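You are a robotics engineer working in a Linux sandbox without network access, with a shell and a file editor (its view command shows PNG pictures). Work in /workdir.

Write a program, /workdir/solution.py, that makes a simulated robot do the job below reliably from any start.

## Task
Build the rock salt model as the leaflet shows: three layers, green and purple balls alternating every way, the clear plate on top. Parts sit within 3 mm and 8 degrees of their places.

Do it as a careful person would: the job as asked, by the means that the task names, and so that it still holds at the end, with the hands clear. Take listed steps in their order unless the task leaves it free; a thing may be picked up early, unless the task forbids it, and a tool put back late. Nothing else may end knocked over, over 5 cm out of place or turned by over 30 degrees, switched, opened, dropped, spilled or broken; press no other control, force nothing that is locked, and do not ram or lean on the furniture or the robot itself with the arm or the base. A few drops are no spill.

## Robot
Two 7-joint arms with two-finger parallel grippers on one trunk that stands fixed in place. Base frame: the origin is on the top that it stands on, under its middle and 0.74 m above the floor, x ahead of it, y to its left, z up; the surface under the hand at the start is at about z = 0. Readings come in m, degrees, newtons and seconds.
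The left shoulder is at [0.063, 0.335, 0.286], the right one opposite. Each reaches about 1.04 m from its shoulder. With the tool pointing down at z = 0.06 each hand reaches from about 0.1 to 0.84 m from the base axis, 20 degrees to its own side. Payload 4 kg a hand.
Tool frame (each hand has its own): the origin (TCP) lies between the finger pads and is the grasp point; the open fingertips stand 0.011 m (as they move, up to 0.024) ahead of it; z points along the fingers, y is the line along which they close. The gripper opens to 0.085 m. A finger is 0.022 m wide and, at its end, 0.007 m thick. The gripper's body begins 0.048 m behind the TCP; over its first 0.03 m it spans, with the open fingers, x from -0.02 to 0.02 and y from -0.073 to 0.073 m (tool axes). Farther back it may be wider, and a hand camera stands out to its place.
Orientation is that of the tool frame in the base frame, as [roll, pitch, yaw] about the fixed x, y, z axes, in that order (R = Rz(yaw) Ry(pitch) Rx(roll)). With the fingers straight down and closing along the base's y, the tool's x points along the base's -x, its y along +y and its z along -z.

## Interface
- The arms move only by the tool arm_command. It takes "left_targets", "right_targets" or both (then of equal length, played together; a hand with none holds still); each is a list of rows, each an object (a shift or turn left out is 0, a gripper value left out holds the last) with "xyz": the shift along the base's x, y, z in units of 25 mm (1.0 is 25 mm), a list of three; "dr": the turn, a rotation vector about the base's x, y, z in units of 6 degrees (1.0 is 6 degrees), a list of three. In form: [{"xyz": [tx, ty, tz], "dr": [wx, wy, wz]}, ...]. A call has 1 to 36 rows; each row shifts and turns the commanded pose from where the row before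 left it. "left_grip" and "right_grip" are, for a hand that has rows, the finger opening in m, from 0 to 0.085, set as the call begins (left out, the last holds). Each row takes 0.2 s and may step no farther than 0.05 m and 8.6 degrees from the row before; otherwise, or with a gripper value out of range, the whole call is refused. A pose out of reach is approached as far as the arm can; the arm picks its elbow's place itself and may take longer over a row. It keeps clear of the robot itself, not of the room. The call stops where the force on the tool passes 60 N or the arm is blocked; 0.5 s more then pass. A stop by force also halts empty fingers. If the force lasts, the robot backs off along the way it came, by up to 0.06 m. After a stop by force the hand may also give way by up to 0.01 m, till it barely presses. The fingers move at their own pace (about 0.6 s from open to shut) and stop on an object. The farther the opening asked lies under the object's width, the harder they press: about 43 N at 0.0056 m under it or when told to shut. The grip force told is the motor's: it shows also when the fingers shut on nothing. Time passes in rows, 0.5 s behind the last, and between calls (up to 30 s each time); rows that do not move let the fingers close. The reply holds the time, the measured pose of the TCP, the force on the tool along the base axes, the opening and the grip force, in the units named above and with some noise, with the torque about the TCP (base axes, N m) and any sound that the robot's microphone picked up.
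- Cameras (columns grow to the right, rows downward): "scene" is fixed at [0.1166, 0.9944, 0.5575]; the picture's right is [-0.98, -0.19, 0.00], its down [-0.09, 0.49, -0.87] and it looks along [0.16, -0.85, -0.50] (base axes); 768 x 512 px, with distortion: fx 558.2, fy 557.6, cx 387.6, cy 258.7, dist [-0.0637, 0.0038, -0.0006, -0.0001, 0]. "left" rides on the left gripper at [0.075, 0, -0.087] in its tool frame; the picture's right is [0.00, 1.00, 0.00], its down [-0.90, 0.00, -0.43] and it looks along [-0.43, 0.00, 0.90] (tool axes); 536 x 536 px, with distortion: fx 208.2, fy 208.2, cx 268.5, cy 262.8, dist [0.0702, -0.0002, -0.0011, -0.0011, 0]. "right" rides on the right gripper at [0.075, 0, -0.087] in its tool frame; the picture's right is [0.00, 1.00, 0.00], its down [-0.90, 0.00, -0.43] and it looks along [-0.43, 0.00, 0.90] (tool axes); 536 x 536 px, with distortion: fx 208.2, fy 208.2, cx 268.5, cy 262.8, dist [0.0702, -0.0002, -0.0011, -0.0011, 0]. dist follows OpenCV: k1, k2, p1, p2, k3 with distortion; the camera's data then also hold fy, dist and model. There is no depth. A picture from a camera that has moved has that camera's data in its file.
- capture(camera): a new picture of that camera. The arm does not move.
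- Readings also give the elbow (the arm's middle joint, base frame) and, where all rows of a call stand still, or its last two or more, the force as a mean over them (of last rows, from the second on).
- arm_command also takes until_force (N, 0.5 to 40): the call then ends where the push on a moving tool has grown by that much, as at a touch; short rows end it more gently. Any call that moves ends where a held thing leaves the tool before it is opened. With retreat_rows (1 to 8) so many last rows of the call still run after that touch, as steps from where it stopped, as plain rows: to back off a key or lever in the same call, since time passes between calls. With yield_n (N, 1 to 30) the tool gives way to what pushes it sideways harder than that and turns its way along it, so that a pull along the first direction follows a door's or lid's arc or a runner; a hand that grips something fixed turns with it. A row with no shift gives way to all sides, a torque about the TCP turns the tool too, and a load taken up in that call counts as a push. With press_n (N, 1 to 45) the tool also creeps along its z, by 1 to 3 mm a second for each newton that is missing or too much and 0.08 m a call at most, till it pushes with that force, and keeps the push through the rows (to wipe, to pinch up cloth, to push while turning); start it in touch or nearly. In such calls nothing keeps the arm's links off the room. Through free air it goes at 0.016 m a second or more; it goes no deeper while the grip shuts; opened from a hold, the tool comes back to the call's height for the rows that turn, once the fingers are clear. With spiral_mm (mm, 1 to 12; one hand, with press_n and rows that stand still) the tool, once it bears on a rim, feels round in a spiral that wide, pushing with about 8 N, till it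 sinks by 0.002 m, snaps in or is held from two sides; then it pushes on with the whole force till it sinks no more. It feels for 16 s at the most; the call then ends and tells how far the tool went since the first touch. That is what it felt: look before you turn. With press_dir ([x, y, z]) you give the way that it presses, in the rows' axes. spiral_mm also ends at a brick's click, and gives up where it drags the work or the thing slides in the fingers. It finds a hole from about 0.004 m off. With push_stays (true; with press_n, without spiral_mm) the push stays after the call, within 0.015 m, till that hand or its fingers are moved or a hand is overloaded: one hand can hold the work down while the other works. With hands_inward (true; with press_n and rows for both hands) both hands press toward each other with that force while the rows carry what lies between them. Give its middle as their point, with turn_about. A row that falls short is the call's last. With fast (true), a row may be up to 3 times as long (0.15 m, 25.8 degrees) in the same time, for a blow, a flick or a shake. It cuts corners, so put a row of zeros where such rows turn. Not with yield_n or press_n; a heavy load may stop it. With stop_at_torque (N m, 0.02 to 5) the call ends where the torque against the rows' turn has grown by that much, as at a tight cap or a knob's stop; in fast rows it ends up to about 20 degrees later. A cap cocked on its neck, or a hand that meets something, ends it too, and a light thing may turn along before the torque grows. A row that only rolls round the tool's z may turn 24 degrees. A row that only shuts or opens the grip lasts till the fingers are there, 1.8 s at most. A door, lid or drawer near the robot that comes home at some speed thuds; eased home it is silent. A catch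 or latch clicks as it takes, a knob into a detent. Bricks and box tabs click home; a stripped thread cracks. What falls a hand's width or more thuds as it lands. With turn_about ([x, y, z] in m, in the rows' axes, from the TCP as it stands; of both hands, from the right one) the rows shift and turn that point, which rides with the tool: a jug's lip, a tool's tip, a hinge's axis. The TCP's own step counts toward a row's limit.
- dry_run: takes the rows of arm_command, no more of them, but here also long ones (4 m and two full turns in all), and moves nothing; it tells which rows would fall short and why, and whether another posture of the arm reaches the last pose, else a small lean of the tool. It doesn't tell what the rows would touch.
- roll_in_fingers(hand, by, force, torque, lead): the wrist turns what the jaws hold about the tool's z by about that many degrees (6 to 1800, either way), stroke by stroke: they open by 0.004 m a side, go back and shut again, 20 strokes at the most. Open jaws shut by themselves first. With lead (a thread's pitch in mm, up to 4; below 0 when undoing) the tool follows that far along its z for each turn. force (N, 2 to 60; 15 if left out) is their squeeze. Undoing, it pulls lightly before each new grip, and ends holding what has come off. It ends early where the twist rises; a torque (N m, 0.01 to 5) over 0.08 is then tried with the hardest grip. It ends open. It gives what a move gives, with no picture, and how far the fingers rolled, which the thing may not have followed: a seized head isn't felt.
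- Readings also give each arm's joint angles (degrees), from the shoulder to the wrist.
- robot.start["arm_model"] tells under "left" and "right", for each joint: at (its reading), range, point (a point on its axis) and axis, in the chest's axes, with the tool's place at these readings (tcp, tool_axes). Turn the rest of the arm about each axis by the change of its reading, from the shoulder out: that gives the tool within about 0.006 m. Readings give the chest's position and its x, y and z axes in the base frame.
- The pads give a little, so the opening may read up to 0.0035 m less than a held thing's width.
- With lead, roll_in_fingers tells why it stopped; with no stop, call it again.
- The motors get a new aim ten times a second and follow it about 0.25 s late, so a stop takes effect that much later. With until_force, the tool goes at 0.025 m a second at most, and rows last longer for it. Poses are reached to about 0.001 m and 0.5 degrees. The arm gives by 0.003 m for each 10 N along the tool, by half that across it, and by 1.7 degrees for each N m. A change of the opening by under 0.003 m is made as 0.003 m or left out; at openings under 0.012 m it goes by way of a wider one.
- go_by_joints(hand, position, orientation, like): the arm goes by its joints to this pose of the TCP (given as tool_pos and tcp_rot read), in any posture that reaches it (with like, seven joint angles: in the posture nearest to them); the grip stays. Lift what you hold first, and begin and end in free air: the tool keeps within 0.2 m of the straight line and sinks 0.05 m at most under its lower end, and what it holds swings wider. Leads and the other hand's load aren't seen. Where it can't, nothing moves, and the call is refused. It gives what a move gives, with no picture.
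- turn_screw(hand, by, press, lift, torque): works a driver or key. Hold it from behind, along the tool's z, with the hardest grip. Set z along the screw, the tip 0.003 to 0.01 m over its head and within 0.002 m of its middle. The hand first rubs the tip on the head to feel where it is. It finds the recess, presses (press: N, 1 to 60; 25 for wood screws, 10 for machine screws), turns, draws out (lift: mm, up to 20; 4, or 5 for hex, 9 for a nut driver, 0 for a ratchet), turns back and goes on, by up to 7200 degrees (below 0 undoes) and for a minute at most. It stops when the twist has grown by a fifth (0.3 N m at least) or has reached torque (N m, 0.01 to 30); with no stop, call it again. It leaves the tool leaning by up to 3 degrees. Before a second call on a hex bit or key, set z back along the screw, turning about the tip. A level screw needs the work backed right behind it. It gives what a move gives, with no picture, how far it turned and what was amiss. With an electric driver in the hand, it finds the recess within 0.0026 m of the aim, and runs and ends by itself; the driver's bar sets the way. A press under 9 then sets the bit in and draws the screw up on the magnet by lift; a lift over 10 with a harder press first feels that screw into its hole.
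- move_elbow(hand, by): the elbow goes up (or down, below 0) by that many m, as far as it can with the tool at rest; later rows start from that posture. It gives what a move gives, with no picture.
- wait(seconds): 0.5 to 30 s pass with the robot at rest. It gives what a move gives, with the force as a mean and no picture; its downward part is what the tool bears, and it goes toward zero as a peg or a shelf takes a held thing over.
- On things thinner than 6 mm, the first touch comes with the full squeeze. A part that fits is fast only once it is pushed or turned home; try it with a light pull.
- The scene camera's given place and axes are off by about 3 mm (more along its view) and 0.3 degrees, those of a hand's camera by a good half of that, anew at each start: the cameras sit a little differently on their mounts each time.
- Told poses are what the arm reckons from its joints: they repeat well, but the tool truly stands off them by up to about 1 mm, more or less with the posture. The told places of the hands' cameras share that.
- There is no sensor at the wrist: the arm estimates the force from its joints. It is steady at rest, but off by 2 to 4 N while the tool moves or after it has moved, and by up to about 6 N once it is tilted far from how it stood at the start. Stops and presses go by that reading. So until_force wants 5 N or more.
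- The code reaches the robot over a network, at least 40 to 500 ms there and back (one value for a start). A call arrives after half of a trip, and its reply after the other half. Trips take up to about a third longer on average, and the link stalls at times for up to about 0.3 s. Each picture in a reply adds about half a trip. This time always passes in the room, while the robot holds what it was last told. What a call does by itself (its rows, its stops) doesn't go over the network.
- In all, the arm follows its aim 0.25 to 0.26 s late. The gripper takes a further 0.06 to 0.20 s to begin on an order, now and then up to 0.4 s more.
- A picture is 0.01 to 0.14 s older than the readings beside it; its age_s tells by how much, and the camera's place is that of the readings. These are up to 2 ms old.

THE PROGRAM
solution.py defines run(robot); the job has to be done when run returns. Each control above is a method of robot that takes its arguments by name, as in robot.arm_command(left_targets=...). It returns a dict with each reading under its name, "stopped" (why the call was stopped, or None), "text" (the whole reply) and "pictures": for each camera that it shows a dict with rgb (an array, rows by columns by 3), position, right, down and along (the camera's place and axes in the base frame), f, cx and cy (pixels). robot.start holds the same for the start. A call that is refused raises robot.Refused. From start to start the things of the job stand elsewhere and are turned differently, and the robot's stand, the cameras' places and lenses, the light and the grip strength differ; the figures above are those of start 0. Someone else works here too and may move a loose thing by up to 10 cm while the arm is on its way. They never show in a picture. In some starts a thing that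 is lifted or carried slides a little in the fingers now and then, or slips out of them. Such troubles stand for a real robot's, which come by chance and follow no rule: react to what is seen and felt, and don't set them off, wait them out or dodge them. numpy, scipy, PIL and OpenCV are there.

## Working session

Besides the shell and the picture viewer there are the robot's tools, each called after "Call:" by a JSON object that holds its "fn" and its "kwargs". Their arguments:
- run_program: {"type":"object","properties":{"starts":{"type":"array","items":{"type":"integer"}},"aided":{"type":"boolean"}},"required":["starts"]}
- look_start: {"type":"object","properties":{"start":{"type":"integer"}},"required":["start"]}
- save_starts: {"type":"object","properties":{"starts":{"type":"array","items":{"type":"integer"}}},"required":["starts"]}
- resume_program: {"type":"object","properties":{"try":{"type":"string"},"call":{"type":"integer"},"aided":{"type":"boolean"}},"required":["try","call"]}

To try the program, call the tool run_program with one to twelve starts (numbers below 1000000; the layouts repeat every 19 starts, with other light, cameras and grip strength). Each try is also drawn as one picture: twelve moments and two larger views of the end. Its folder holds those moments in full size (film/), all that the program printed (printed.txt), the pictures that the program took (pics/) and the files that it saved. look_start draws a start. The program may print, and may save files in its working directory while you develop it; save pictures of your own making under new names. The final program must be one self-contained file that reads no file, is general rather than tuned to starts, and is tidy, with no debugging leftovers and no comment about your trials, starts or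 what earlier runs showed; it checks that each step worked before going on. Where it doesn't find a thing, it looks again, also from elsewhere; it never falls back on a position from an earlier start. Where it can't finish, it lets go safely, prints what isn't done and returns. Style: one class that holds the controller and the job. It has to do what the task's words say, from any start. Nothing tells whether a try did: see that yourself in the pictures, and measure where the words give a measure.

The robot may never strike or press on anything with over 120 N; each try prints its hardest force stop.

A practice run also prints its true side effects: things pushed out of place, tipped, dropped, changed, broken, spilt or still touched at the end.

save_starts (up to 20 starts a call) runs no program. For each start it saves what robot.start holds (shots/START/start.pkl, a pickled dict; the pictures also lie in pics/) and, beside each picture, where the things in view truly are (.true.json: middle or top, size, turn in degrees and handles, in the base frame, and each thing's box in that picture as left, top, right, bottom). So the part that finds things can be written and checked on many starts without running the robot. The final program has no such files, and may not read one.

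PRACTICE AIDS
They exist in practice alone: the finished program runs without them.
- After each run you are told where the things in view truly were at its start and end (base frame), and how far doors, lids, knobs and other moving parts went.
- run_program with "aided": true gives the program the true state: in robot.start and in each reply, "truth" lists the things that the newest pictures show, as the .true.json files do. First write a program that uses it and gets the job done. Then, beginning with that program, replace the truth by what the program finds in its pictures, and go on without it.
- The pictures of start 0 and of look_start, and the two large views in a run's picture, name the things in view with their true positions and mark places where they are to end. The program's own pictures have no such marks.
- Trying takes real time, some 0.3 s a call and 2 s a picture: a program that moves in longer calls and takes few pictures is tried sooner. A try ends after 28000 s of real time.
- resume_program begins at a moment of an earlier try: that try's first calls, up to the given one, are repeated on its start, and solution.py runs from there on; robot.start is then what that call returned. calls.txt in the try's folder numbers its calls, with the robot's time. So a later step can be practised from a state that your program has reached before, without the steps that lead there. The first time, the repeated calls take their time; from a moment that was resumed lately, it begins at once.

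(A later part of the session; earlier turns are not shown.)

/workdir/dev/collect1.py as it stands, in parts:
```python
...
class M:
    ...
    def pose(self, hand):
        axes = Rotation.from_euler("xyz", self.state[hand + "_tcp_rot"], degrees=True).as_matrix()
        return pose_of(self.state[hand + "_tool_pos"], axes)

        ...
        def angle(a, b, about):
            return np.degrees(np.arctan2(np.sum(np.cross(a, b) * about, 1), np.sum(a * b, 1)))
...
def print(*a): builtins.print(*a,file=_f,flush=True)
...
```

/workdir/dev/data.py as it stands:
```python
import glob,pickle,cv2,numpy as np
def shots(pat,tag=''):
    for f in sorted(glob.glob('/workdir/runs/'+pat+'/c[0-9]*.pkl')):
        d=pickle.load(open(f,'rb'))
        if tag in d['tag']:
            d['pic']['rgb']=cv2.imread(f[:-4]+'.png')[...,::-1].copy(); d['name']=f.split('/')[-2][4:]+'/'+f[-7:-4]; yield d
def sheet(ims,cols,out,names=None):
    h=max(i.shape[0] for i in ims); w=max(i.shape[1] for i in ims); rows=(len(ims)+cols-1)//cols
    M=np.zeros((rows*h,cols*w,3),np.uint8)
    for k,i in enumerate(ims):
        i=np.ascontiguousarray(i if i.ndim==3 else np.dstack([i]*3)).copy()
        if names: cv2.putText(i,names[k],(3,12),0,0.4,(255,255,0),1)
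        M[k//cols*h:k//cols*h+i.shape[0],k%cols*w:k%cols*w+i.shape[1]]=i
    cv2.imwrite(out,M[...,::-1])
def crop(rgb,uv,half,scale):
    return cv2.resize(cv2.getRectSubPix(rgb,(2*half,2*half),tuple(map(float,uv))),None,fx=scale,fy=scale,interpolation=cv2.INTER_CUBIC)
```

```bash
cd /workdir && mkdir -p src && cat > src/a_head.py <<'E'
"""Builds the rock salt model: twelve balls threaded on four rods, layer by layer, then the top plate.

Lengths are in metres and angles in degrees. A tool pose is [x, y, z, heading, lean, roll]: heading
is the bearing of the side that carries the camera, and lean tips the tool so that the camera rises.
"""
from types import SimpleNamespace as Bag

import cv2
import numpy as np
from scipy.optimize import least_squares
from scipy.spatial.transform import Rotation

HANDS = ("left", "right")
SIDE = {"left": 1.0, "right": -1.0}
UP = np.array([0.0, 0.0, 1.0])
FLIP = np.diag([1.0, -1.0, -1.0])

# The kit.
COLOURS = ("green", "purple")
RADIUS = {"green": 0.016, "purple": 0.011}
SLEEVE_HALF, SLEEVE_RADIUS, BORE_RADIUS = 0.022, 0.0055, 0.0036
BASE_HALF, BASE_TOP, DOT_RADIUS = 0.065, 0.020, 0.015
PITCH, ROD_TOP, ROD_RADIUS, LAYERS = 0.044, 0.166, 0.0025, 3
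PLATE_HALF, PLATE_THICK, HOLE_RADIUS = 0.034, 0.004, 0.0033
KNOB_RADIUS, KNOB_TOP = 0.0095, 0.027
BOARD_HALF, BOARD_TOP, PEG_TOP = np.array([0.085, 0.055]), 0.012, 0.028
PEGS = np.array([[x, y, 0.0] for x in (-0.055, 0.0, 0.055) for y in (-0.028, 0.028)])
LEAFLET_HALF, LEAFLET_DEPTH, LEAFLET_TOP = 0.21, 0.193, 0.265

# The part of the table that is searched, as (x, y) of two corners.
AREA = np.array([[-0.04, -0.72], [0.76, 0.72]])


# ---------------------------------------------------------------- geometry

def unit(v):
    return v / np.maximum(np.linalg.norm(v, axis=-1, keepdims=True), 1e-12)


def dot(a, b):
    return np.sum(a * b, axis=-1)


def wrap(angle, period=360.0):
    return (angle + period / 2) % period - period / 2


def bearing(v):
    return np.degrees(np.arctan2(v[..., 1], v[..., 0]))


def level(angle):
    """The horizontal unit vector of that bearing."""
    a = np.radians(angle)
    return np.stack([np.cos(a), np.sin(a), np.zeros_like(a)], -1)


def spin(angle):
    """The rotation about the vertical by that angle."""
    return np.column_stack([level(angle), level(angle + 90.0), UP])


def at_height(point, z):
    return np.array([point[0], point[1], z])


def apart(a, b):
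    """The horizontal distance between two points."""
    return np.linalg.norm((a - b)[..., :2], axis=-1)


def angle_between(a, b):
    return np.degrees(np.arccos(np.clip(dot(unit(a), unit(b)), -1, 1)))


def across(axis):
    """Two unit vectors square to the axis and to each other."""
    first = unit(np.cross(axis, [0.53, 0.61, 0.59]))
    return first, np.cross(axis, first)


def ring(axis, count):
    """Unit vectors all round the axis."""
    first, second = across(axis)
    a = np.linspace(0, 2 * np.pi, count, endpoint=False)[:, None]
    return first[..., None, :] * np.cos(a) + second[..., None, :] * np.sin(a)


def make_pose(point, heading, lean=0.0, roll=0.0):
    return np.array([*point, heading, lean, roll], float)


def shifted(pose, shift):
    return pose + np.r_[shift, 0.0, 0.0, 0.0]


def tool_axes(pose):
    return Rotation.from_euler("ZXY", pose[..., [3, 5, 4]] * [1, 1, -1], degrees=True).as_matrix() @ FLIP


def pose_of(point, axes):
    heading, roll, lean = Rotation.from_matrix(axes @ FLIP).as_euler("ZXY", degrees=True)
    return make_pose(point, heading, -lean, roll)


def line(a, b, step=0.035, turn=7.0):
    """Poses from a to b, no more than a row apart."""
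    count = max(np.linalg.norm(b[:3] - a[:3]) / step, np.linalg.norm(b[3:] - a[3:]) / turn, 1)
    return np.linspace(a, b, int(np.ceil(count)) + 1)


def rod_feet(base):
    """Where the rods stand. Rods 0 and 2 have the green dots."""
    return base.centre + level(base.yaw + 45.0 + 90.0 * np.arange(4)) * PITCH / np.sqrt(2)


def seat(base, rod, layer):
    return at_height(rod_feet(base)[rod], BASE_TOP + PITCH * (layer + 0.5))


def colour_at(rod, layer):
    return COLOURS[(rod + layer) % 2]


def gripper_spheres(width):
    """Spheres (x, y, z, radius) in the tool frame that fill the hand at that opening, fingers first."""
    h = width / 2
    tip = min(np.sqrt(0.057 ** 2 - (h - 0.005) ** 2) - 0.032, 0.0245)
    half = [(x, h + 0.0035, tip - z, 0.0036) for x in (-0.0075, 0, 0.0075) for z in (0.003, 0.01, 0.017, 0.024)]
    half += [(x, h + 0.008, tip - 0.031, 0.008) for x in (-0.005, 0.005)]
    half += [(x, h + y, tip - z, 0.01) for x in (-0.004, 0.004) for y, z in ((0.011, 0.041), (0.022, 0.051))]
    for t in np.linspace(0, 1, 6):
        y, z = np.array([h + 0.008, tip - 0.045]) * (1 - t) + np.array([0.013, -0.077]) * t
        half += [(x, y, z, 0.0075) for x in (-0.012, 0.012)]
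    for t in (0.3, 0.65, 1.0):
        y, z = np.array([h + 0.022, tip - 0.051]) * (1 - t) + np.array([0.057, -0.07 - 0.3 * h]) * t
        half.append((0.0, y, z, 0.014))
    half += [(0.0, 0.028, -0.083, 0.024), (0.062, 0.024, -0.165, 0.028)]
    half = np.array(half)
    middle = [(0, 0, -0.072, 0.022), (0, 0, -0.108, 0.04), (0.048, 0, -0.112, 0.018), (0.079, 0, -0.096, 0.025)]
    middle += [(0, 0, -z, 0.05) for z in (0.15, 0.19, 0.23, 0.27, 0.31)]
    return np.vstack([np.stack([half, half * [1, -1, 1, 1]], 1).reshape(-1, 4), middle])

E
cat > src/b_vision.py <<'E'

# ---------------------------------------------------------------- pictures

def project(view, points):
    """Pixels of base-frame points; what lies behind the camera falls far outside the picture."""
    local = (points - view.origin) @ view.axes
    depth = np.maximum(local[..., 2], 1e-3)
    x, y = local[..., 0] / depth, local[..., 1] / depth
    k1, k2, p1, p2, k3 = view.dist
    r2 = np.minimum(x * x + y * y, 6.0)
    radial = 1 + r2 * (k1 + r2 * (k2 + r2 * k3))
    bent = np.stack([x * radial + 2 * p1 * x * y + p2 * (r2 + 2 * x * x),
                     y * radial + 2 * p2 * x * y + p1 * (r2 + 2 * y * y)], -1)
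    pixels = bent * np.diag(view.lens)[:2] + view.lens[:2, 2]
    return np.where(((local[..., 2] > 0.01) & (r2 < 6.0))[..., None], pixels, -1e4)


def rays(view, pixels):
    flat = cv2.undistortPointsIter(np.asarray(pixels, float).reshape(-1, 1, 2), view.lens, view.dist, None, None,
                                   (cv2.TERM_CRITERIA_COUNT, 20, 0))[:, 0]
    return unit(np.c_[flat, np.ones(len(flat))] @ view.axes.T)


def sample(image, pixels):
    """The picture's values at those pixels, zero outside it."""
    flat = pixels.reshape(-1, 2).astype(np.float32)
    padded = np.resize(flat, (len(flat) // 512 + 1, 512, 2))
    values = cv2.remap(image, padded, None, cv2.INTER_LINEAR)
    return values.reshape(-1, *image.shape[2:])[:len(flat)].reshape(pixels.shape[:-1] + image.shape[2:])


def outline(view, centre, radius, count=32):
    """Points on a sphere's rim as the camera sees it, and the outward directions there."""
    sight = centre - view.origin
    sine = min(radius / np.linalg.norm(sight), 0.9)
    outward = ring(unit(sight), count) * np.sqrt(1 - sine ** 2) - unit(sight) * sine
    return centre + radius * outward, outward


def paint(view, canvas, points, value):
    """Fills the convex hull of the points as the camera sees it."""
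    pixels = project(view, points)
    pixels = pixels[pixels[:, 0] > -5e3]
    if len(pixels) > 2:
        cv2.fillConvexPoly(canvas, cv2.convexHull(np.round(pixels * 8).astype(np.int32)), value, shift=3)


def paint_capsule(view, canvas, start, end, radius, value):
    stops = np.linspace(start, end, int(np.linalg.norm(end - start) / 0.05) + 2)
    rims = [outline(view, stop, radius, 20)[0] for stop in stops]
    for pair in zip(rims, rims[1:]):
        paint(view, canvas, np.vstack(pair), value)


def open_area(view, capsules=()):
    """The part of the picture that neither the hand nor these capsules hide."""
    clear = np.ones(view.image.shape[:2], np.uint8)
    clear[[0, 1, -2, -1]] = clear[:, [0, 1, -2, -1]] = 0
    for *centre, radius in gripper_spheres(view.width):
        if centre[2] > -0.09:
            centre = view.tool[:3] + tool_axes(view.tool) @ centre
            paint(view, clear, outline(view, centre, radius + 0.0015, 12)[0], 0)
    clear[view.palm_row:] = 0
    for start, end, radius in capsules:
        paint_capsule(view, clear, start, end, radius, 0)
    return clear.astype(np.float32)


def make_view(picture, tool, width):
    """A hand camera's picture, with its colours reckoned against the table's."""
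    left, _, right = np.linalg.svd(np.column_stack([picture["right"], picture["down"], picture["along"]]))
    view = Bag(origin=np.array(picture["position"], float), axes=left @ right, tool=tool, width=width,
               dist=np.array(picture["dist"], float),
               lens=np.array([[picture["f"], 0, picture["cx"]], [0, picture["fy"], picture["cy"]], [0, 0, 1.0]]),
               image=cv2.GaussianBlur(picture["rgb"].astype(np.float32), (0, 0), 0.7))
    view.told = view.origin, view.axes
    view.palm_row = int(project(view, tool[:3] + tool_axes(tool) @ [0.02, 0, -0.055])[1])
    view.clear = open_area(view)
    logs = np.log(view.image + 8)
    shades = np.dstack([logs[..., 1] - logs[..., 0], logs[..., 2] - logs[..., 1], logs.mean(2)])
    grid = np.argwhere(view.clear[::6, ::6] > 0) * 6
    sights = rays(view, grid[:, ::-1])
    ground = view.origin + sights * (view.origin[2] / np.maximum(-sights[:, 2:], 1e-3))
    bare = (np.abs(ground[:, :2] - [0.27, 0.02]) < [0.25, 0.54]).all(1)
    seen = shades[tuple(grid[bare if bare.sum() > 200 else ...].T)]
    seen = seen[seen[:, 2] >= np.percentile(seen[:, 2], 35)]
    greener, bluer, lighter = np.moveaxis(shades - np.median(seen, 0), 2, 0)
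    view.tint = {"green": np.minimum(greener, (greener - bluer) / 2),
                 "purple": np.minimum((bluer - greener) / 2, 0.25 - greener),
                 "dark": -lighter, "pale": bluer + greener, "wood": -greener - 0.15 * bluer}
    return view


def mounted(view, mount):
    """Corrects the camera's told place by a shift and a turn along the camera's own axes."""
    origin, axes = view.told
    view.origin = origin + axes @ mount[:3]
    view.axes = axes @ Rotation.from_rotvec(mount[3:]).as_matrix()
    return view


def find_edges(view, points, outward, tint, step, reach, clear):
    """Seeks an edge across a model's contour where the tint falls outward by about that step or more."""
    pixels = project(view, points)
    normals = project(view, points + 1e-4 * outward) - pixels
    along = project(view, points + 1e-4 * np.cross(outward, unit(points - view.origin))) - pixels
    return trace(view, pixels, unit(normals - unit(along) * dot(normals, unit(along))[:, None]), tint, step, reach, clear)


def trace(view, pixels, normals, tint, step, reach, clear):
    offsets = np.arange(-reach - 2, reach + 2.25, 0.5)
    lines = pixels[:, None] + normals[:, None] * offsets[:, None]
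    colours, tints, free = sample(view.image, lines), sample(view.tint[tint], lines), sample(clear, lines) > 0.99
    slope = np.linalg.norm(colours[:, 5:-3] - colours[:, 3:-5], axis=2)
    fall = np.clip((tints[:, :-8] - tints[:, 8:]) / step, 0, 1)
    peak = np.pad((slope[:, 1:-1] >= slope[:, :-2]) & (slope[:, 1:-1] >= slope[:, 2:]), ((0, 0), (1, 1)))
    score = np.sqrt(slope) * fall * peak * free[:, :-8] * free[:, 8:] * (1 - 0.4 * (offsets[4:-4] / reach) ** 2)
    rows, best = np.arange(len(pixels)), np.clip(score.argmax(1), 1, score.shape[1] - 2)
    before, here, after = (slope[rows, best + k] for k in (-1, 0, 1))
    offset = offsets[4:-4][best] + 0.25 * (before - after) / np.minimum(before - 2 * here + after, -1e-6)
    found = (score[rows, best] > 0) & (fall[rows, best] > 0.5) & (here > 2.5)
    return Bag(pixels=pixels + normals * np.where(found, offset, 0)[:, None], normals=normals, found=found,
               exposed=free[:, len(offsets) // 2 - 4:len(offsets) // 2 + 5].all(1))


def misfit(view, points, edges):
    """How far, in pixels, the found edges lie outside the model's contour."""
    return dot(edges.pixels - project(view, points), edges.normals)[edges.found]


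def settle(contours, start, spread, reaches):
    """Fits a model to its edges.

    contours(parameters) lists (view, clear area, points, outward directions, tint, step), and
    spread is how far each parameter may plausibly lie from its start. Returns the parameters,
    their uncertainty, and the share of the exposed contour that agrees with them.
    """
    start, spread = np.asarray(start, float), np.asarray(spread, float)
    scaled = np.zeros(len(start))
    for reach in reaches:
        edges = [find_edges(view, points, outward, tint, step, reach, clear)
                 for view, clear, points, outward, tint, step in contours(start + scaled * spread)]

        def errors(x):
            parts = contours(start + x * spread)
            return np.concatenate([misfit(part[0], part[2], e) for part, e in zip(parts, edges)])

        for _ in range(4):
            now = errors(scaled)
            slopes = np.column_stack([(errors(scaled + 1e-3 * e) - now) / 1e-3 for e in np.eye(len(start))])
            weights = 1 / (1 + (now / max(0.35, reach / 6)) ** 2) / 0.7 ** 2
            normal = slopes.T @ (slopes * weights[:, None]) + np.eye(len(start))
            scaled = scaled - np.linalg.solve(normal, slopes.T @ (now * weights) + scaled)
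    agreeing = np.sum(np.abs(errors(scaled)) < 0.8)
    return Bag(x=start + scaled * spread, sigma=np.sqrt(np.diag(np.linalg.inv(normal))) * spread, count=agreeing,
               share=agreeing / max(sum((e.exposed | e.found).sum() for e in edges), 1))


def square_rim(view, centre, axes, half, thick, count=22):
    """The outline of a square slab whose underside has that centre, as the camera sees it."""
    points, outward = [], []
    for normal in level(np.arange(4) * 90.0) @ axes.T:
        side = np.cross(axes[:, 2], normal)
        middle = centre + normal * half + axes[:, 2] * thick
        if dot(view.origin - middle, normal) > 0:
            middle = middle - axes[:, 2] * thick
        points.append(middle + side * np.linspace(-0.88, 0.88, count)[:, None] * half)
        sight = np.cross(side, middle - view.origin)
        outward.append(np.tile(unit(sight) * np.sign(dot(sight, normal)), (count, 1)))
    return np.vstack(points), np.vstack(outward)


def disc_rim(view, centre, axis, radius, count):
    """The rim of a flat disc, with outward directions square to the line of sight."""
    spokes = ring(axis, count)
    points = centre + spokes * radius
    outward = unit(np.cross(np.cross(axis, spokes), points - view.origin))
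    return points, outward * np.sign(dot(outward, spokes))[:, None]


# ---------------------------------------------------------------- flat things

def chart(views, z, shade, area=AREA, cell=0.003):
    """A map of the plane at height z: shade(view) averaged over the views, and how well each cell is seen."""
    xs, ys = np.arange(*area[:, 0], cell), np.arange(*area[:, 1], cell)
    points = np.stack([*np.meshgrid(xs, ys, indexing="ij"), np.full((len(xs), len(ys)), z)], -1)
    total, weight = np.zeros(points.shape[:2]), np.zeros(points.shape[:2])
    for view in views:
        pixels = project(view, points)
        steep = sample(view.clear, pixels) * unit(view.origin - points)[..., 2] ** 4
        total += steep * sample(shade(view).astype(np.float32), pixels)
        weight += steep
    return Bag(value=total / np.maximum(weight, 1e-6), seen=np.minimum(weight / 0.03, 1), points=points, cell=cell)


def match_shape(plan, regions, size, yaws):
    """Scores a shape at each cell of a map. regions(u, v) lists (gain, mask) in the shape's own axes."""
    ticks = np.arange(-int(size / plan.cell), int(size / plan.cell) + 1) * plan.cell
    offsets = np.stack([*np.meshgrid(ticks, ticks, indexing="ij"), np.zeros((len(ticks),) * 2)], -1)
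    layers = np.dstack([plan.value * plan.seen, plan.seen]).astype(np.float32)
    best, turn = np.full(plan.value.shape, -1.0), np.zeros(plan.value.shape)
    for yaw in yaws:
        score, cover = 0.0, 1.0
        for gain, mask in regions(offsets @ level(yaw), offsets @ level(yaw + 90.0)):
            means = cv2.filter2D(layers, -1, (mask / mask.sum()).astype(np.float32), borderType=cv2.BORDER_CONSTANT)
            score = score + gain * means[..., 0] / np.maximum(means[..., 1], 0.05)
            cover = np.minimum(cover, means[..., 1])
        score = score * np.minimum(cover / 0.5, 1)
        turn, best = np.where(score > best, yaw, turn), np.maximum(score, best)
    return best, turn


def best_places(plan, score, turn, least, spacing, count):
    places, score = [], score.copy()
    while len(places) < count and score.max() > least:
        cell = np.unravel_index(score.argmax(), score.shape)
        places.append(Bag(centre=at_height(plan.points[cell], 0.0), yaw=float(turn[cell]), score=score[cell]))
        score[apart(plan.points, plan.points[cell]) < spacing] = -1
    return places


def slab_regions(half_u, half_v, inner, outer):
    def regions(u, v):
        beyond = np.maximum(np.abs(u) - half_u, np.abs(v) - half_v)
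        return [(1, (beyond < 0) & (beyond > -inner)), (-1, (beyond > 0) & (beyond < outer))]
    return regions


def around(point, size):
    return np.array([point[:2] - size, point[:2] + size])


def spot_leaflet(views):
    """The middle of the leaflet's lower edge; yaw is the bearing that it leans away to."""
    def regions(u, v):
        wide = np.abs(v) < LEAFLET_HALF
        ends = (np.abs(v) > LEAFLET_HALF) & (np.abs(v) < LEAFLET_HALF + 0.03) & (u > 0) & (u < 0.015)
        return [(1, wide & (u > 0) & (u < 0.015)), (-0.7, wide & (u < 0) & (u > -0.015)), (-0.3, ends)]

    plan = chart(views, 0.004, lambda v: np.clip(v.tint["pale"] / 0.2, 0, 1) * (v.tint["dark"] < 0.7))
    places = best_places(plan, *match_shape(plan, regions, 0.25, np.arange(-40.0, 41, 2)), 0.3, 1.0, 1)
    return places[0] if places else None


def spot_boards(views, area=AREA):
    plan = chart(views, BOARD_TOP, lambda v: np.clip((v.tint["wood"] - 0.04) / 0.1, 0, 1), area)
    score, turn = match_shape(plan, slab_regions(*BOARD_HALF, 0.02, 0.012), 0.12, np.arange(0.0, 180, 3))
    return best_places(plan, score, turn, 0.45, 0.1, 2)


def spot_bases(views, area=AREA):
    plan = chart(views, BASE_TOP, lambda v: np.clip(v.tint["dark"], -0.5, 1.6) - 3 * np.clip(v.tint["wood"], 0, 0.3), area)
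    score, turn = match_shape(plan, slab_regions(BASE_HALF, BASE_HALF, 0.015, 0.015), 0.12, np.arange(0.0, 90, 4))
    return best_places(plan, score, turn, 0.15, 0.04, 5)


def spot_plates(views, area=AREA):
    plan = chart(views, PLATE_THICK, lambda v: np.clip(v.tint["pale"] / 0.25, 0, 1), area, 0.002)
    score, turn = match_shape(plan, slab_regions(PLATE_HALF, PLATE_HALF, 0.014, 0.012), 0.07, np.arange(0.0, 90, 6))
    plan = chart(views, KNOB_TOP * 0.7, lambda v: np.clip(v.tint["dark"], -0.5, 1.5), area, 0.002)
    knob, _ = match_shape(plan, slab_regions(0.006, 0.006, 0.006, 0.0)
                          if False else lambda u, v: [(1, np.hypot(u, v) < 0.007), (-1, np.abs(np.hypot(u, v) - 0.024) < 0.006)],
                          0.035, [0.0])
    return best_places(plan, score * np.clip(knob / 0.6, 0, 1), turn, 0.25, 0.04, 4)


def base_contours(view, clear, centre, yaw, dots):
    """The base's outline, and the rims of its dots on the rods listed."""
    parts = [(view, clear, *square_rim(view, centre, spin(yaw), BASE_HALF, BASE_TOP), "dark", 0.2)]
    feet = rod_feet(Bag(centre=centre, yaw=yaw))
    for rod in dots:
        parts.append((view, clear, *disc_rim(view, feet[rod] + BASE_TOP * UP, UP, DOT_RADIUS, 16), colour_at(rod, 0), 0.15))
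    return parts
E
cat > dev/t1.py <<'E'
import sys,time,glob; sys.path.insert(0,'/workdir/dev')
from data import *
exec(open('/workdir/src/a_head.py').read()+open('/workdir/src/b_vision.py').read())
np.set_printoptions(precision=2,suppress=True,linewidth=200)
def V(d):
    h=d['hand']; s=d['state']
    v=make_view(d['pic'],pose_of(s[h+'_tool_pos'],Rotation.from_euler('xyz',s[h+'_tcp_rot'],degrees=True).as_matrix()),s[h+'_width']); v.d=d; v.hand=h
    return v
RUNS=[r.split('/')[-1] for r in sorted(glob.glob('/workdir/runs/00[56]*'))]
def truth(views,name):
    T={}
    for v in views:
        for t in v.d['truth']:
            if name in t['name']: T[tuple(t['centre'])]=t
    return list(T.values())
if __name__=='__main__':
  ims=[]
  for r in RUNS:
    t0=time.time(); vs=[V(d) for d in shots(r,'survey')]; L=r[4:]+' %.1fs'%(time.time()-t0)
    def err(p,name,per,off=0):
        T=truth(vs,name)
        if not T: return '(none %.2f)'%p.score
        t=min(T,key=lambda t:apart(p.centre,np.array(t['centre']))); c=np.array(t['centre'])
        if name=='leaflet': c=c-level(t['yaw']+90.)*LEAFLET_DEPTH/2; off=90
        return '(%.2f %.0fmm %.0f)'%(p.score,1000*apart(p.centre,c),wrap(p.yaw-t['yaw']-off,per))
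    t0=time.time()
    p=spot_leaflet(vs); L+=' leaf '+(err(p,'leaflet',360) if p else '-')
    L+=' boards '+' '.join(err(p,'peg board',180) for p in spot_boards(vs))
    L+=' base '+' '.join(err(p,'lattice',90) for p in spot_bases(vs)[:3])
    L+=' plate '+' '.join(err(p,'plate',90) for p in spot_plates(vs))
    print(L,'%.1fs'%(time.time()-t0))
  v=vs[1]; w=V(list(shots(r,'hover'))[0])
  sheet([(x.image*(0.5+0.5*x.clear[...,None])+np.array([60,0,0])*(1-x.clear[...,None])).clip(0,255).astype(np.uint8) for x in (v,w)],2,'/workdir/dev/a.png')
E
python3 dev/t1.py
```

```text
start1 0.2s leaf (0.76 3mm 0) boards (0.65 3mm 1) (0.63 3mm -1) base (0.58 5mm 0) (0.40 262mm 14) (0.38 376mm -12) plate (0.54 1mm -7) (0.26 842mm 5) 3.7s
start0 0.2s leaf (none 0.63) boards (0.77 3mm 0) (0.72 3mm 0) base (0.83 226mm -16) (0.63 4mm -2) (0.47 391mm -2) plate (0.76 1mm 3) (0.42 444mm 15) (0.27 172mm 15) 3.7s
start10 0.1s leaf (0.51 4mm 1) boards (0.68 1mm 0) (0.65 4mm 0) base (0.66 0mm 1) (0.46 472mm 1) (0.45 194mm 1) plate (0.71 1mm -2) (0.29 506mm 10) (0.25 183mm 10) 3.5s
start11 0.1s leaf (none 0.68) boards (0.65 2mm -1) (0.61 5mm 0) base (0.53 2mm -2) (0.41 331mm -8) (0.36 397mm 2) plate (0.66 1mm -2) (0.31 535mm 10) (0.29 645mm 10) 3.5s
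start12 0.1s leaf (none 0.80) boards (0.71 6mm 0) (0.71 4mm -3) base (0.79 2mm -2) (0.53 207mm 18) (0.47 313mm 18) plate (0.51 3mm 1) (0.41 528mm 43) 3.6s
start13 0.1s leaf (0.73 3mm -1) boards (0.62 6mm 0) (0.61 5mm 0) base (0.73 402mm 0) (0.67 4mm 0) (0.56 378mm 4) plate (0.63 2mm 6) (0.27 247mm -6) (0.27 587mm 6) (0.27 208mm 6) 3.6s
start15 0.1s leaf (0.81 1mm -1) boards (0.82 0mm -1) (0.65 4mm 0) base (0.67 2mm 2) (0.44 324mm -6) (0.42 329mm -6) plate (0.75 2mm 3) (0.32 653mm 39) 3.6s
start16 0.1s leaf (0.52 2mm -1) boards (0.65 2mm 0) (0.58 2mm 0) base (0.71 2mm -1) (0.51 300mm -17) (0.40 367mm -17) plate  3.5s
start18 0.1s leaf (0.44 208mm -21) boards (0.67 5mm 0) (0.61 3mm 0) base (0.78 329mm -2) (0.56 2mm -2) (0.45 800mm 18) plate (0.64 1mm -1) (0.31 515mm 41) (0.30 443mm 29) 3.6s
start2 0.1s leaf (none 0.90) boards (0.74 2mm 0) (0.50 6mm 0) base (0.77 1mm 1) (0.49 314mm -25) (0.46 816mm 29) plate (0.68 1mm -2) (0.47 327mm -38) 3.6s
start3 0.2s leaf (0.60 2mm -1) boards (0.72 4mm -1) (0.55 7mm 0) base (0.80 216mm 15) (0.70 3mm 1) (0.45 709mm -35) plate (0.63 1mm 2) (0.37 470mm 26) 3.7s
start5 0.2s leaf (0.54 0mm -1) boards (0.76 0mm 0) (0.70 533mm 0) base (0.74 242mm 6) (0.54 499mm -4) (0.48 2mm 1) plate (0.78 1mm -1) (0.38 442mm 17) 3.7s
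start9 0.1s leaf (0.83 5mm -1) boards (0.75 2mm 0) (0.56 8mm 0) base (0.77 1mm 2) (0.60 760mm 42) (0.46 52mm 2) plate (0.77 2mm -1) 3.7s
```

View /workdir/dev/a.png

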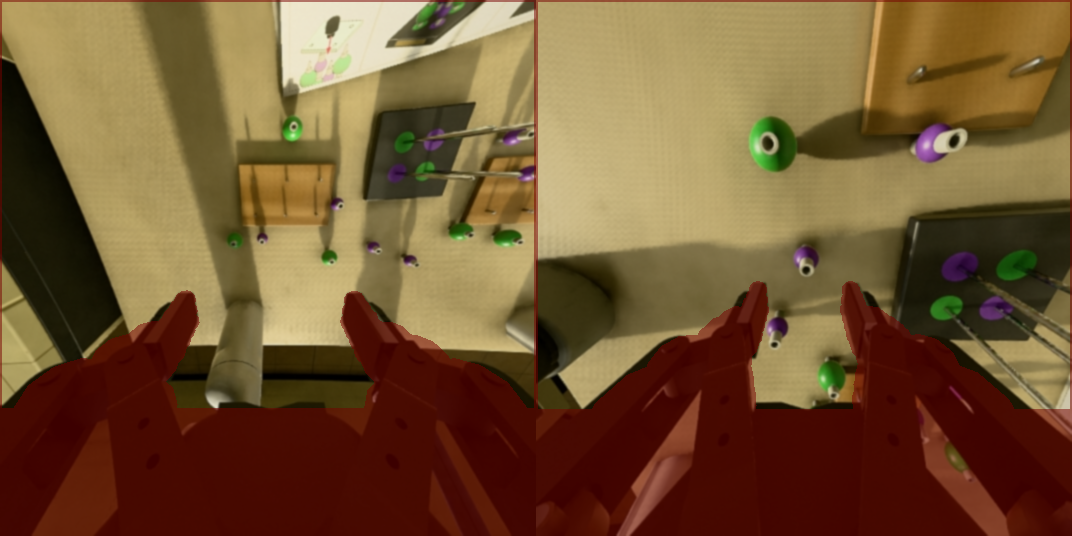

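```bash
cd /workdir
python3 - <<'E'
import sys; sys.path.insert(0,'dev')
from t1 import *
ims=[]
vs=[V(d) for d in shots('006_start15','survey')]
p=spot_leaflet(vs); u=level(p.yaw); w=level(p.yaw+90.)
s=unit(u*LEAFLET_DEPTH+UP*LEAFLET_TOP)
a,b=np.meshgrid(np.arange(0.25,-0.25,-0.001),np.arange(0.34,-0.02,-0.001))
ims.append(sample(vs[2].image,project(vs[2],p.centre+a[...,None]*w+b[...,None]*s)).astype(np.uint8))
for r in('006_start18','006_start16'):
    vs=[V(d) for d in shots(r,'survey')]
    m=np.dstack([chart(vs,0.004,lambda v:v.image[...,k]).value for k in range(3)]); ims.append(m.astype(np.uint8)[::-1,::-1])
    plan = chart(vs, 0.004, lambda v: np.clip(v.tint["pale"] / 0.2, 0, 1) * (v.tint["dark"] < 0.7)); ims.append((plan.value*255).astype(np.uint8)[::-1,::-1])
ims.append(cv2.resize(vs[3].image.astype(np.uint8),(360,360)))
sheet(ims,3,'dev/a.png')
E
```

```text
(no output)
```

View /workdir/dev/a.png

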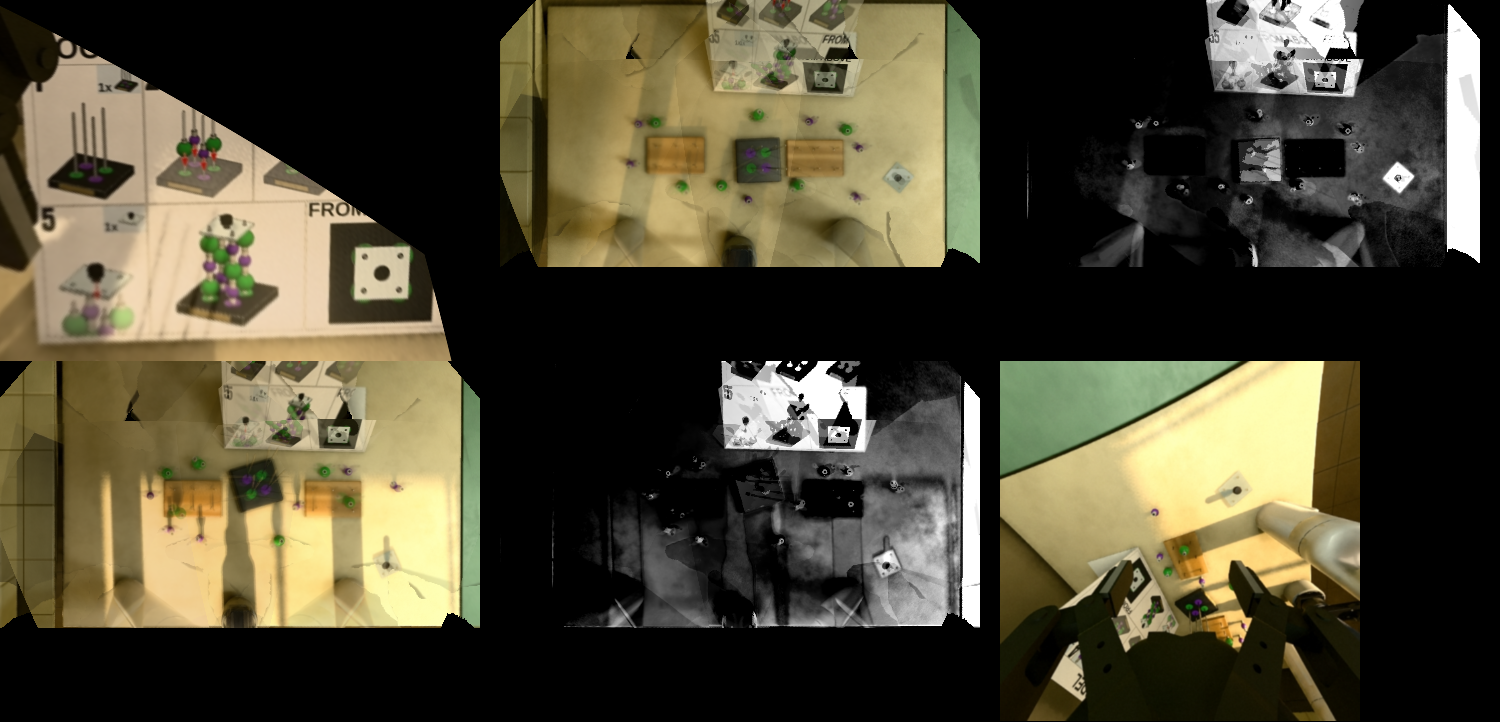

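```bash
cd /workdir; ls; ls src dev runs; cat src/a_head.py
```

```text
dev
pics
runs
shots
solution.py
src
start0
dev:
a.png
cam.py
collect1.py
common.py
data.py
m1.png
m2.png
mont.py
motion.py
t1.py

runs:
002_start0
003_start0
004_start0
005_start1
006_start0
006_start10
006_start11
006_start12
006_start13
006_start15
006_start16
006_start18
006_start2
006_start3
006_start5
006_start9

src:
a_head.py
b_vision.py
"""Builds the rock salt model: twelve balls threaded on four rods, layer by layer, then the top plate.

Lengths are in metres and angles in degrees. A tool pose is [x, y, z, heading, lean, roll]: heading
is the bearing of the side that carries the camera, and lean tips the tool so that the camera rises.
"""
from types import SimpleNamespace as Bag

import cv2
import numpy as np
from scipy.optimize import least_squares
from scipy.spatial.transform import Rotation

HANDS = ("left", "right")
SIDE = {"left": 1.0, "right": -1.0}
UP = np.array([0.0, 0.0, 1.0])
FLIP = np.diag([1.0, -1.0, -1.0])

# The kit.
COLOURS = ("green", "purple")
RADIUS = {"green": 0.016, "purple": 0.011}
SLEEVE_HALF, SLEEVE_RADIUS, BORE_RADIUS = 0.022, 0.0055, 0.0036
BASE_HALF, BASE_TOP, DOT_RADIUS = 0.065, 0.020, 0.015
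PITCH, ROD_TOP, ROD_RADIUS, LAYERS = 0.044, 0.166, 0.0025, 3
PLATE_HALF, PLATE_THICK, HOLE_RADIUS = 0.034, 0.004, 0.0033
KNOB_RADIUS, KNOB_TOP = 0.0095, 0.027
BOARD_HALF, BOARD_TOP, PEG_TOP = np.array([0.085, 0.055]), 0.012, 0.028
PEGS = np.array([[x, y, 0.0] for x in (-0.055, 0.0, 0.055) for y in (-0.028, 0.028)])
LEAFLET_HALF, LEAFLET_DEPTH, LEAFLET_TOP = 0.21, 0.193, 0.265

# The part of the table that is searched, as (x, y) of two corners.
AREA = np.array([[-0.04, -0.72], [0.76, 0.72]])


# ---------------------------------------------------------------- geometry

def unit(v):
    return v / np.maximum(np.linalg.norm(v, axis=-1, keepdims=True), 1e-12)


def dot(a, b):
    return np.sum(a * b, axis=-1)


def wrap(angle, period=360.0):
    return (angle + period / 2) % period - period / 2


def bearing(v):
    return np.degrees(np.arctan2(v[..., 1], v[..., 0]))


def level(angle):
    """The horizontal unit vector of that bearing."""
    a = np.radians(angle)
    return np.stack([np.cos(a), np.sin(a), np.zeros_like(a)], -1)


def spin(angle):
    """The rotation about the vertical by that angle."""
    return np.column_stack([level(angle), level(angle + 90.0), UP])


def at_height(point, z):
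    return np.array([point[0], point[1], z])


def apart(a, b):
    """The horizontal distance between two points."""
    return np.linalg.norm((a - b)[..., :2], axis=-1)


def angle_between(a, b):
    return np.degrees(np.arccos(np.clip(dot(unit(a), unit(b)), -1, 1)))


def across(axis):
    """Two unit vectors square to the axis and to each other."""
    first = unit(np.cross(axis, [0.53, 0.61, 0.59]))
    return first, np.cross(axis, first)


def ring(axis, count):
    """Unit vectors all round the axis."""
    first, second = across(axis)
    a = np.linspace(0, 2 * np.pi, count, endpoint=False)[:, None]
    return first[..., None, :] * np.cos(a) + second[..., None, :] * np.sin(a)


def make_pose(point, heading, lean=0.0, roll=0.0):
    return np.array([*point, heading, lean, roll], float)


def shifted(pose, shift):
    return pose + np.r_[shift, 0.0, 0.0, 0.0]


def tool_axes(pose):
    return Rotation.from_euler("ZXY", pose[..., [3, 5, 4]] * [1, 1, -1], degrees=True).as_matrix() @ FLIP


def pose_of(point, axes):
    heading, roll, lean = Rotation.from_matrix(axes @ FLIP).as_euler("ZXY", degrees=True)
    return make_pose(point, heading, -lean, roll)


def line(a, b, step=0.035, turn=7.0):
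    """Poses from a to b, no more than a row apart."""
    count = max(np.linalg.norm(b[:3] - a[:3]) / step, np.linalg.norm(b[3:] - a[3:]) / turn, 1)
    return np.linspace(a, b, int(np.ceil(count)) + 1)


def rod_feet(base):
    """Where the rods stand. Rods 0 and 2 have the green dots."""
    return base.centre + level(base.yaw + 45.0 + 90.0 * np.arange(4)) * PITCH / np.sqrt(2)


def seat(base, rod, layer):
    return at_height(rod_feet(base)[rod], BASE_TOP + PITCH * (layer + 0.5))


def colour_at(rod, layer):
    return COLOURS[(rod + layer) % 2]


def gripper_spheres(width):
    """Spheres (x, y, z, radius) in the tool frame that fill the hand at that opening, fingers first."""
    h = width / 2
    tip = min(np.sqrt(0.057 ** 2 - (h - 0.005) ** 2) - 0.032, 0.0245)
    half = [(x, h + 0.0035, tip - z, 0.0036) for x in (-0.0075, 0, 0.0075) for z in (0.003, 0.01, 0.017, 0.024)]
    half += [(x, h + 0.008, tip - 0.031, 0.008) for x in (-0.005, 0.005)]
    half += [(x, h + y, tip - z, 0.01) for x in (-0.004, 0.004) for y, z in ((0.011, 0.041), (0.022, 0.051))]
    for t in np.linspace(0, 1, 6):
        y, z = np.array([h + 0.008, tip - 0.045]) * (1 - t) + np.array([0.013, -0.077]) * t
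        half += [(x, y, z, 0.0075) for x in (-0.012, 0.012)]
    for t in (0.3, 0.65, 1.0):
        y, z = np.array([h + 0.022, tip - 0.051]) * (1 - t) + np.array([0.057, -0.07 - 0.3 * h]) * t
        half.append((0.0, y, z, 0.014))
    half += [(0.0, 0.028, -0.083, 0.024), (0.062, 0.024, -0.165, 0.028)]
    half = np.array(half)
    middle = [(0, 0, -0.072, 0.022), (0, 0, -0.108, 0.04), (0.048, 0, -0.112, 0.018), (0.079, 0, -0.096, 0.025)]
    middle += [(0, 0, -z, 0.05) for z in (0.15, 0.19, 0.23, 0.27, 0.31)]
    return np.vstack([np.stack([half, half * [1, -1, 1, 1]], 1).reshape(-1, 4), middle])
```

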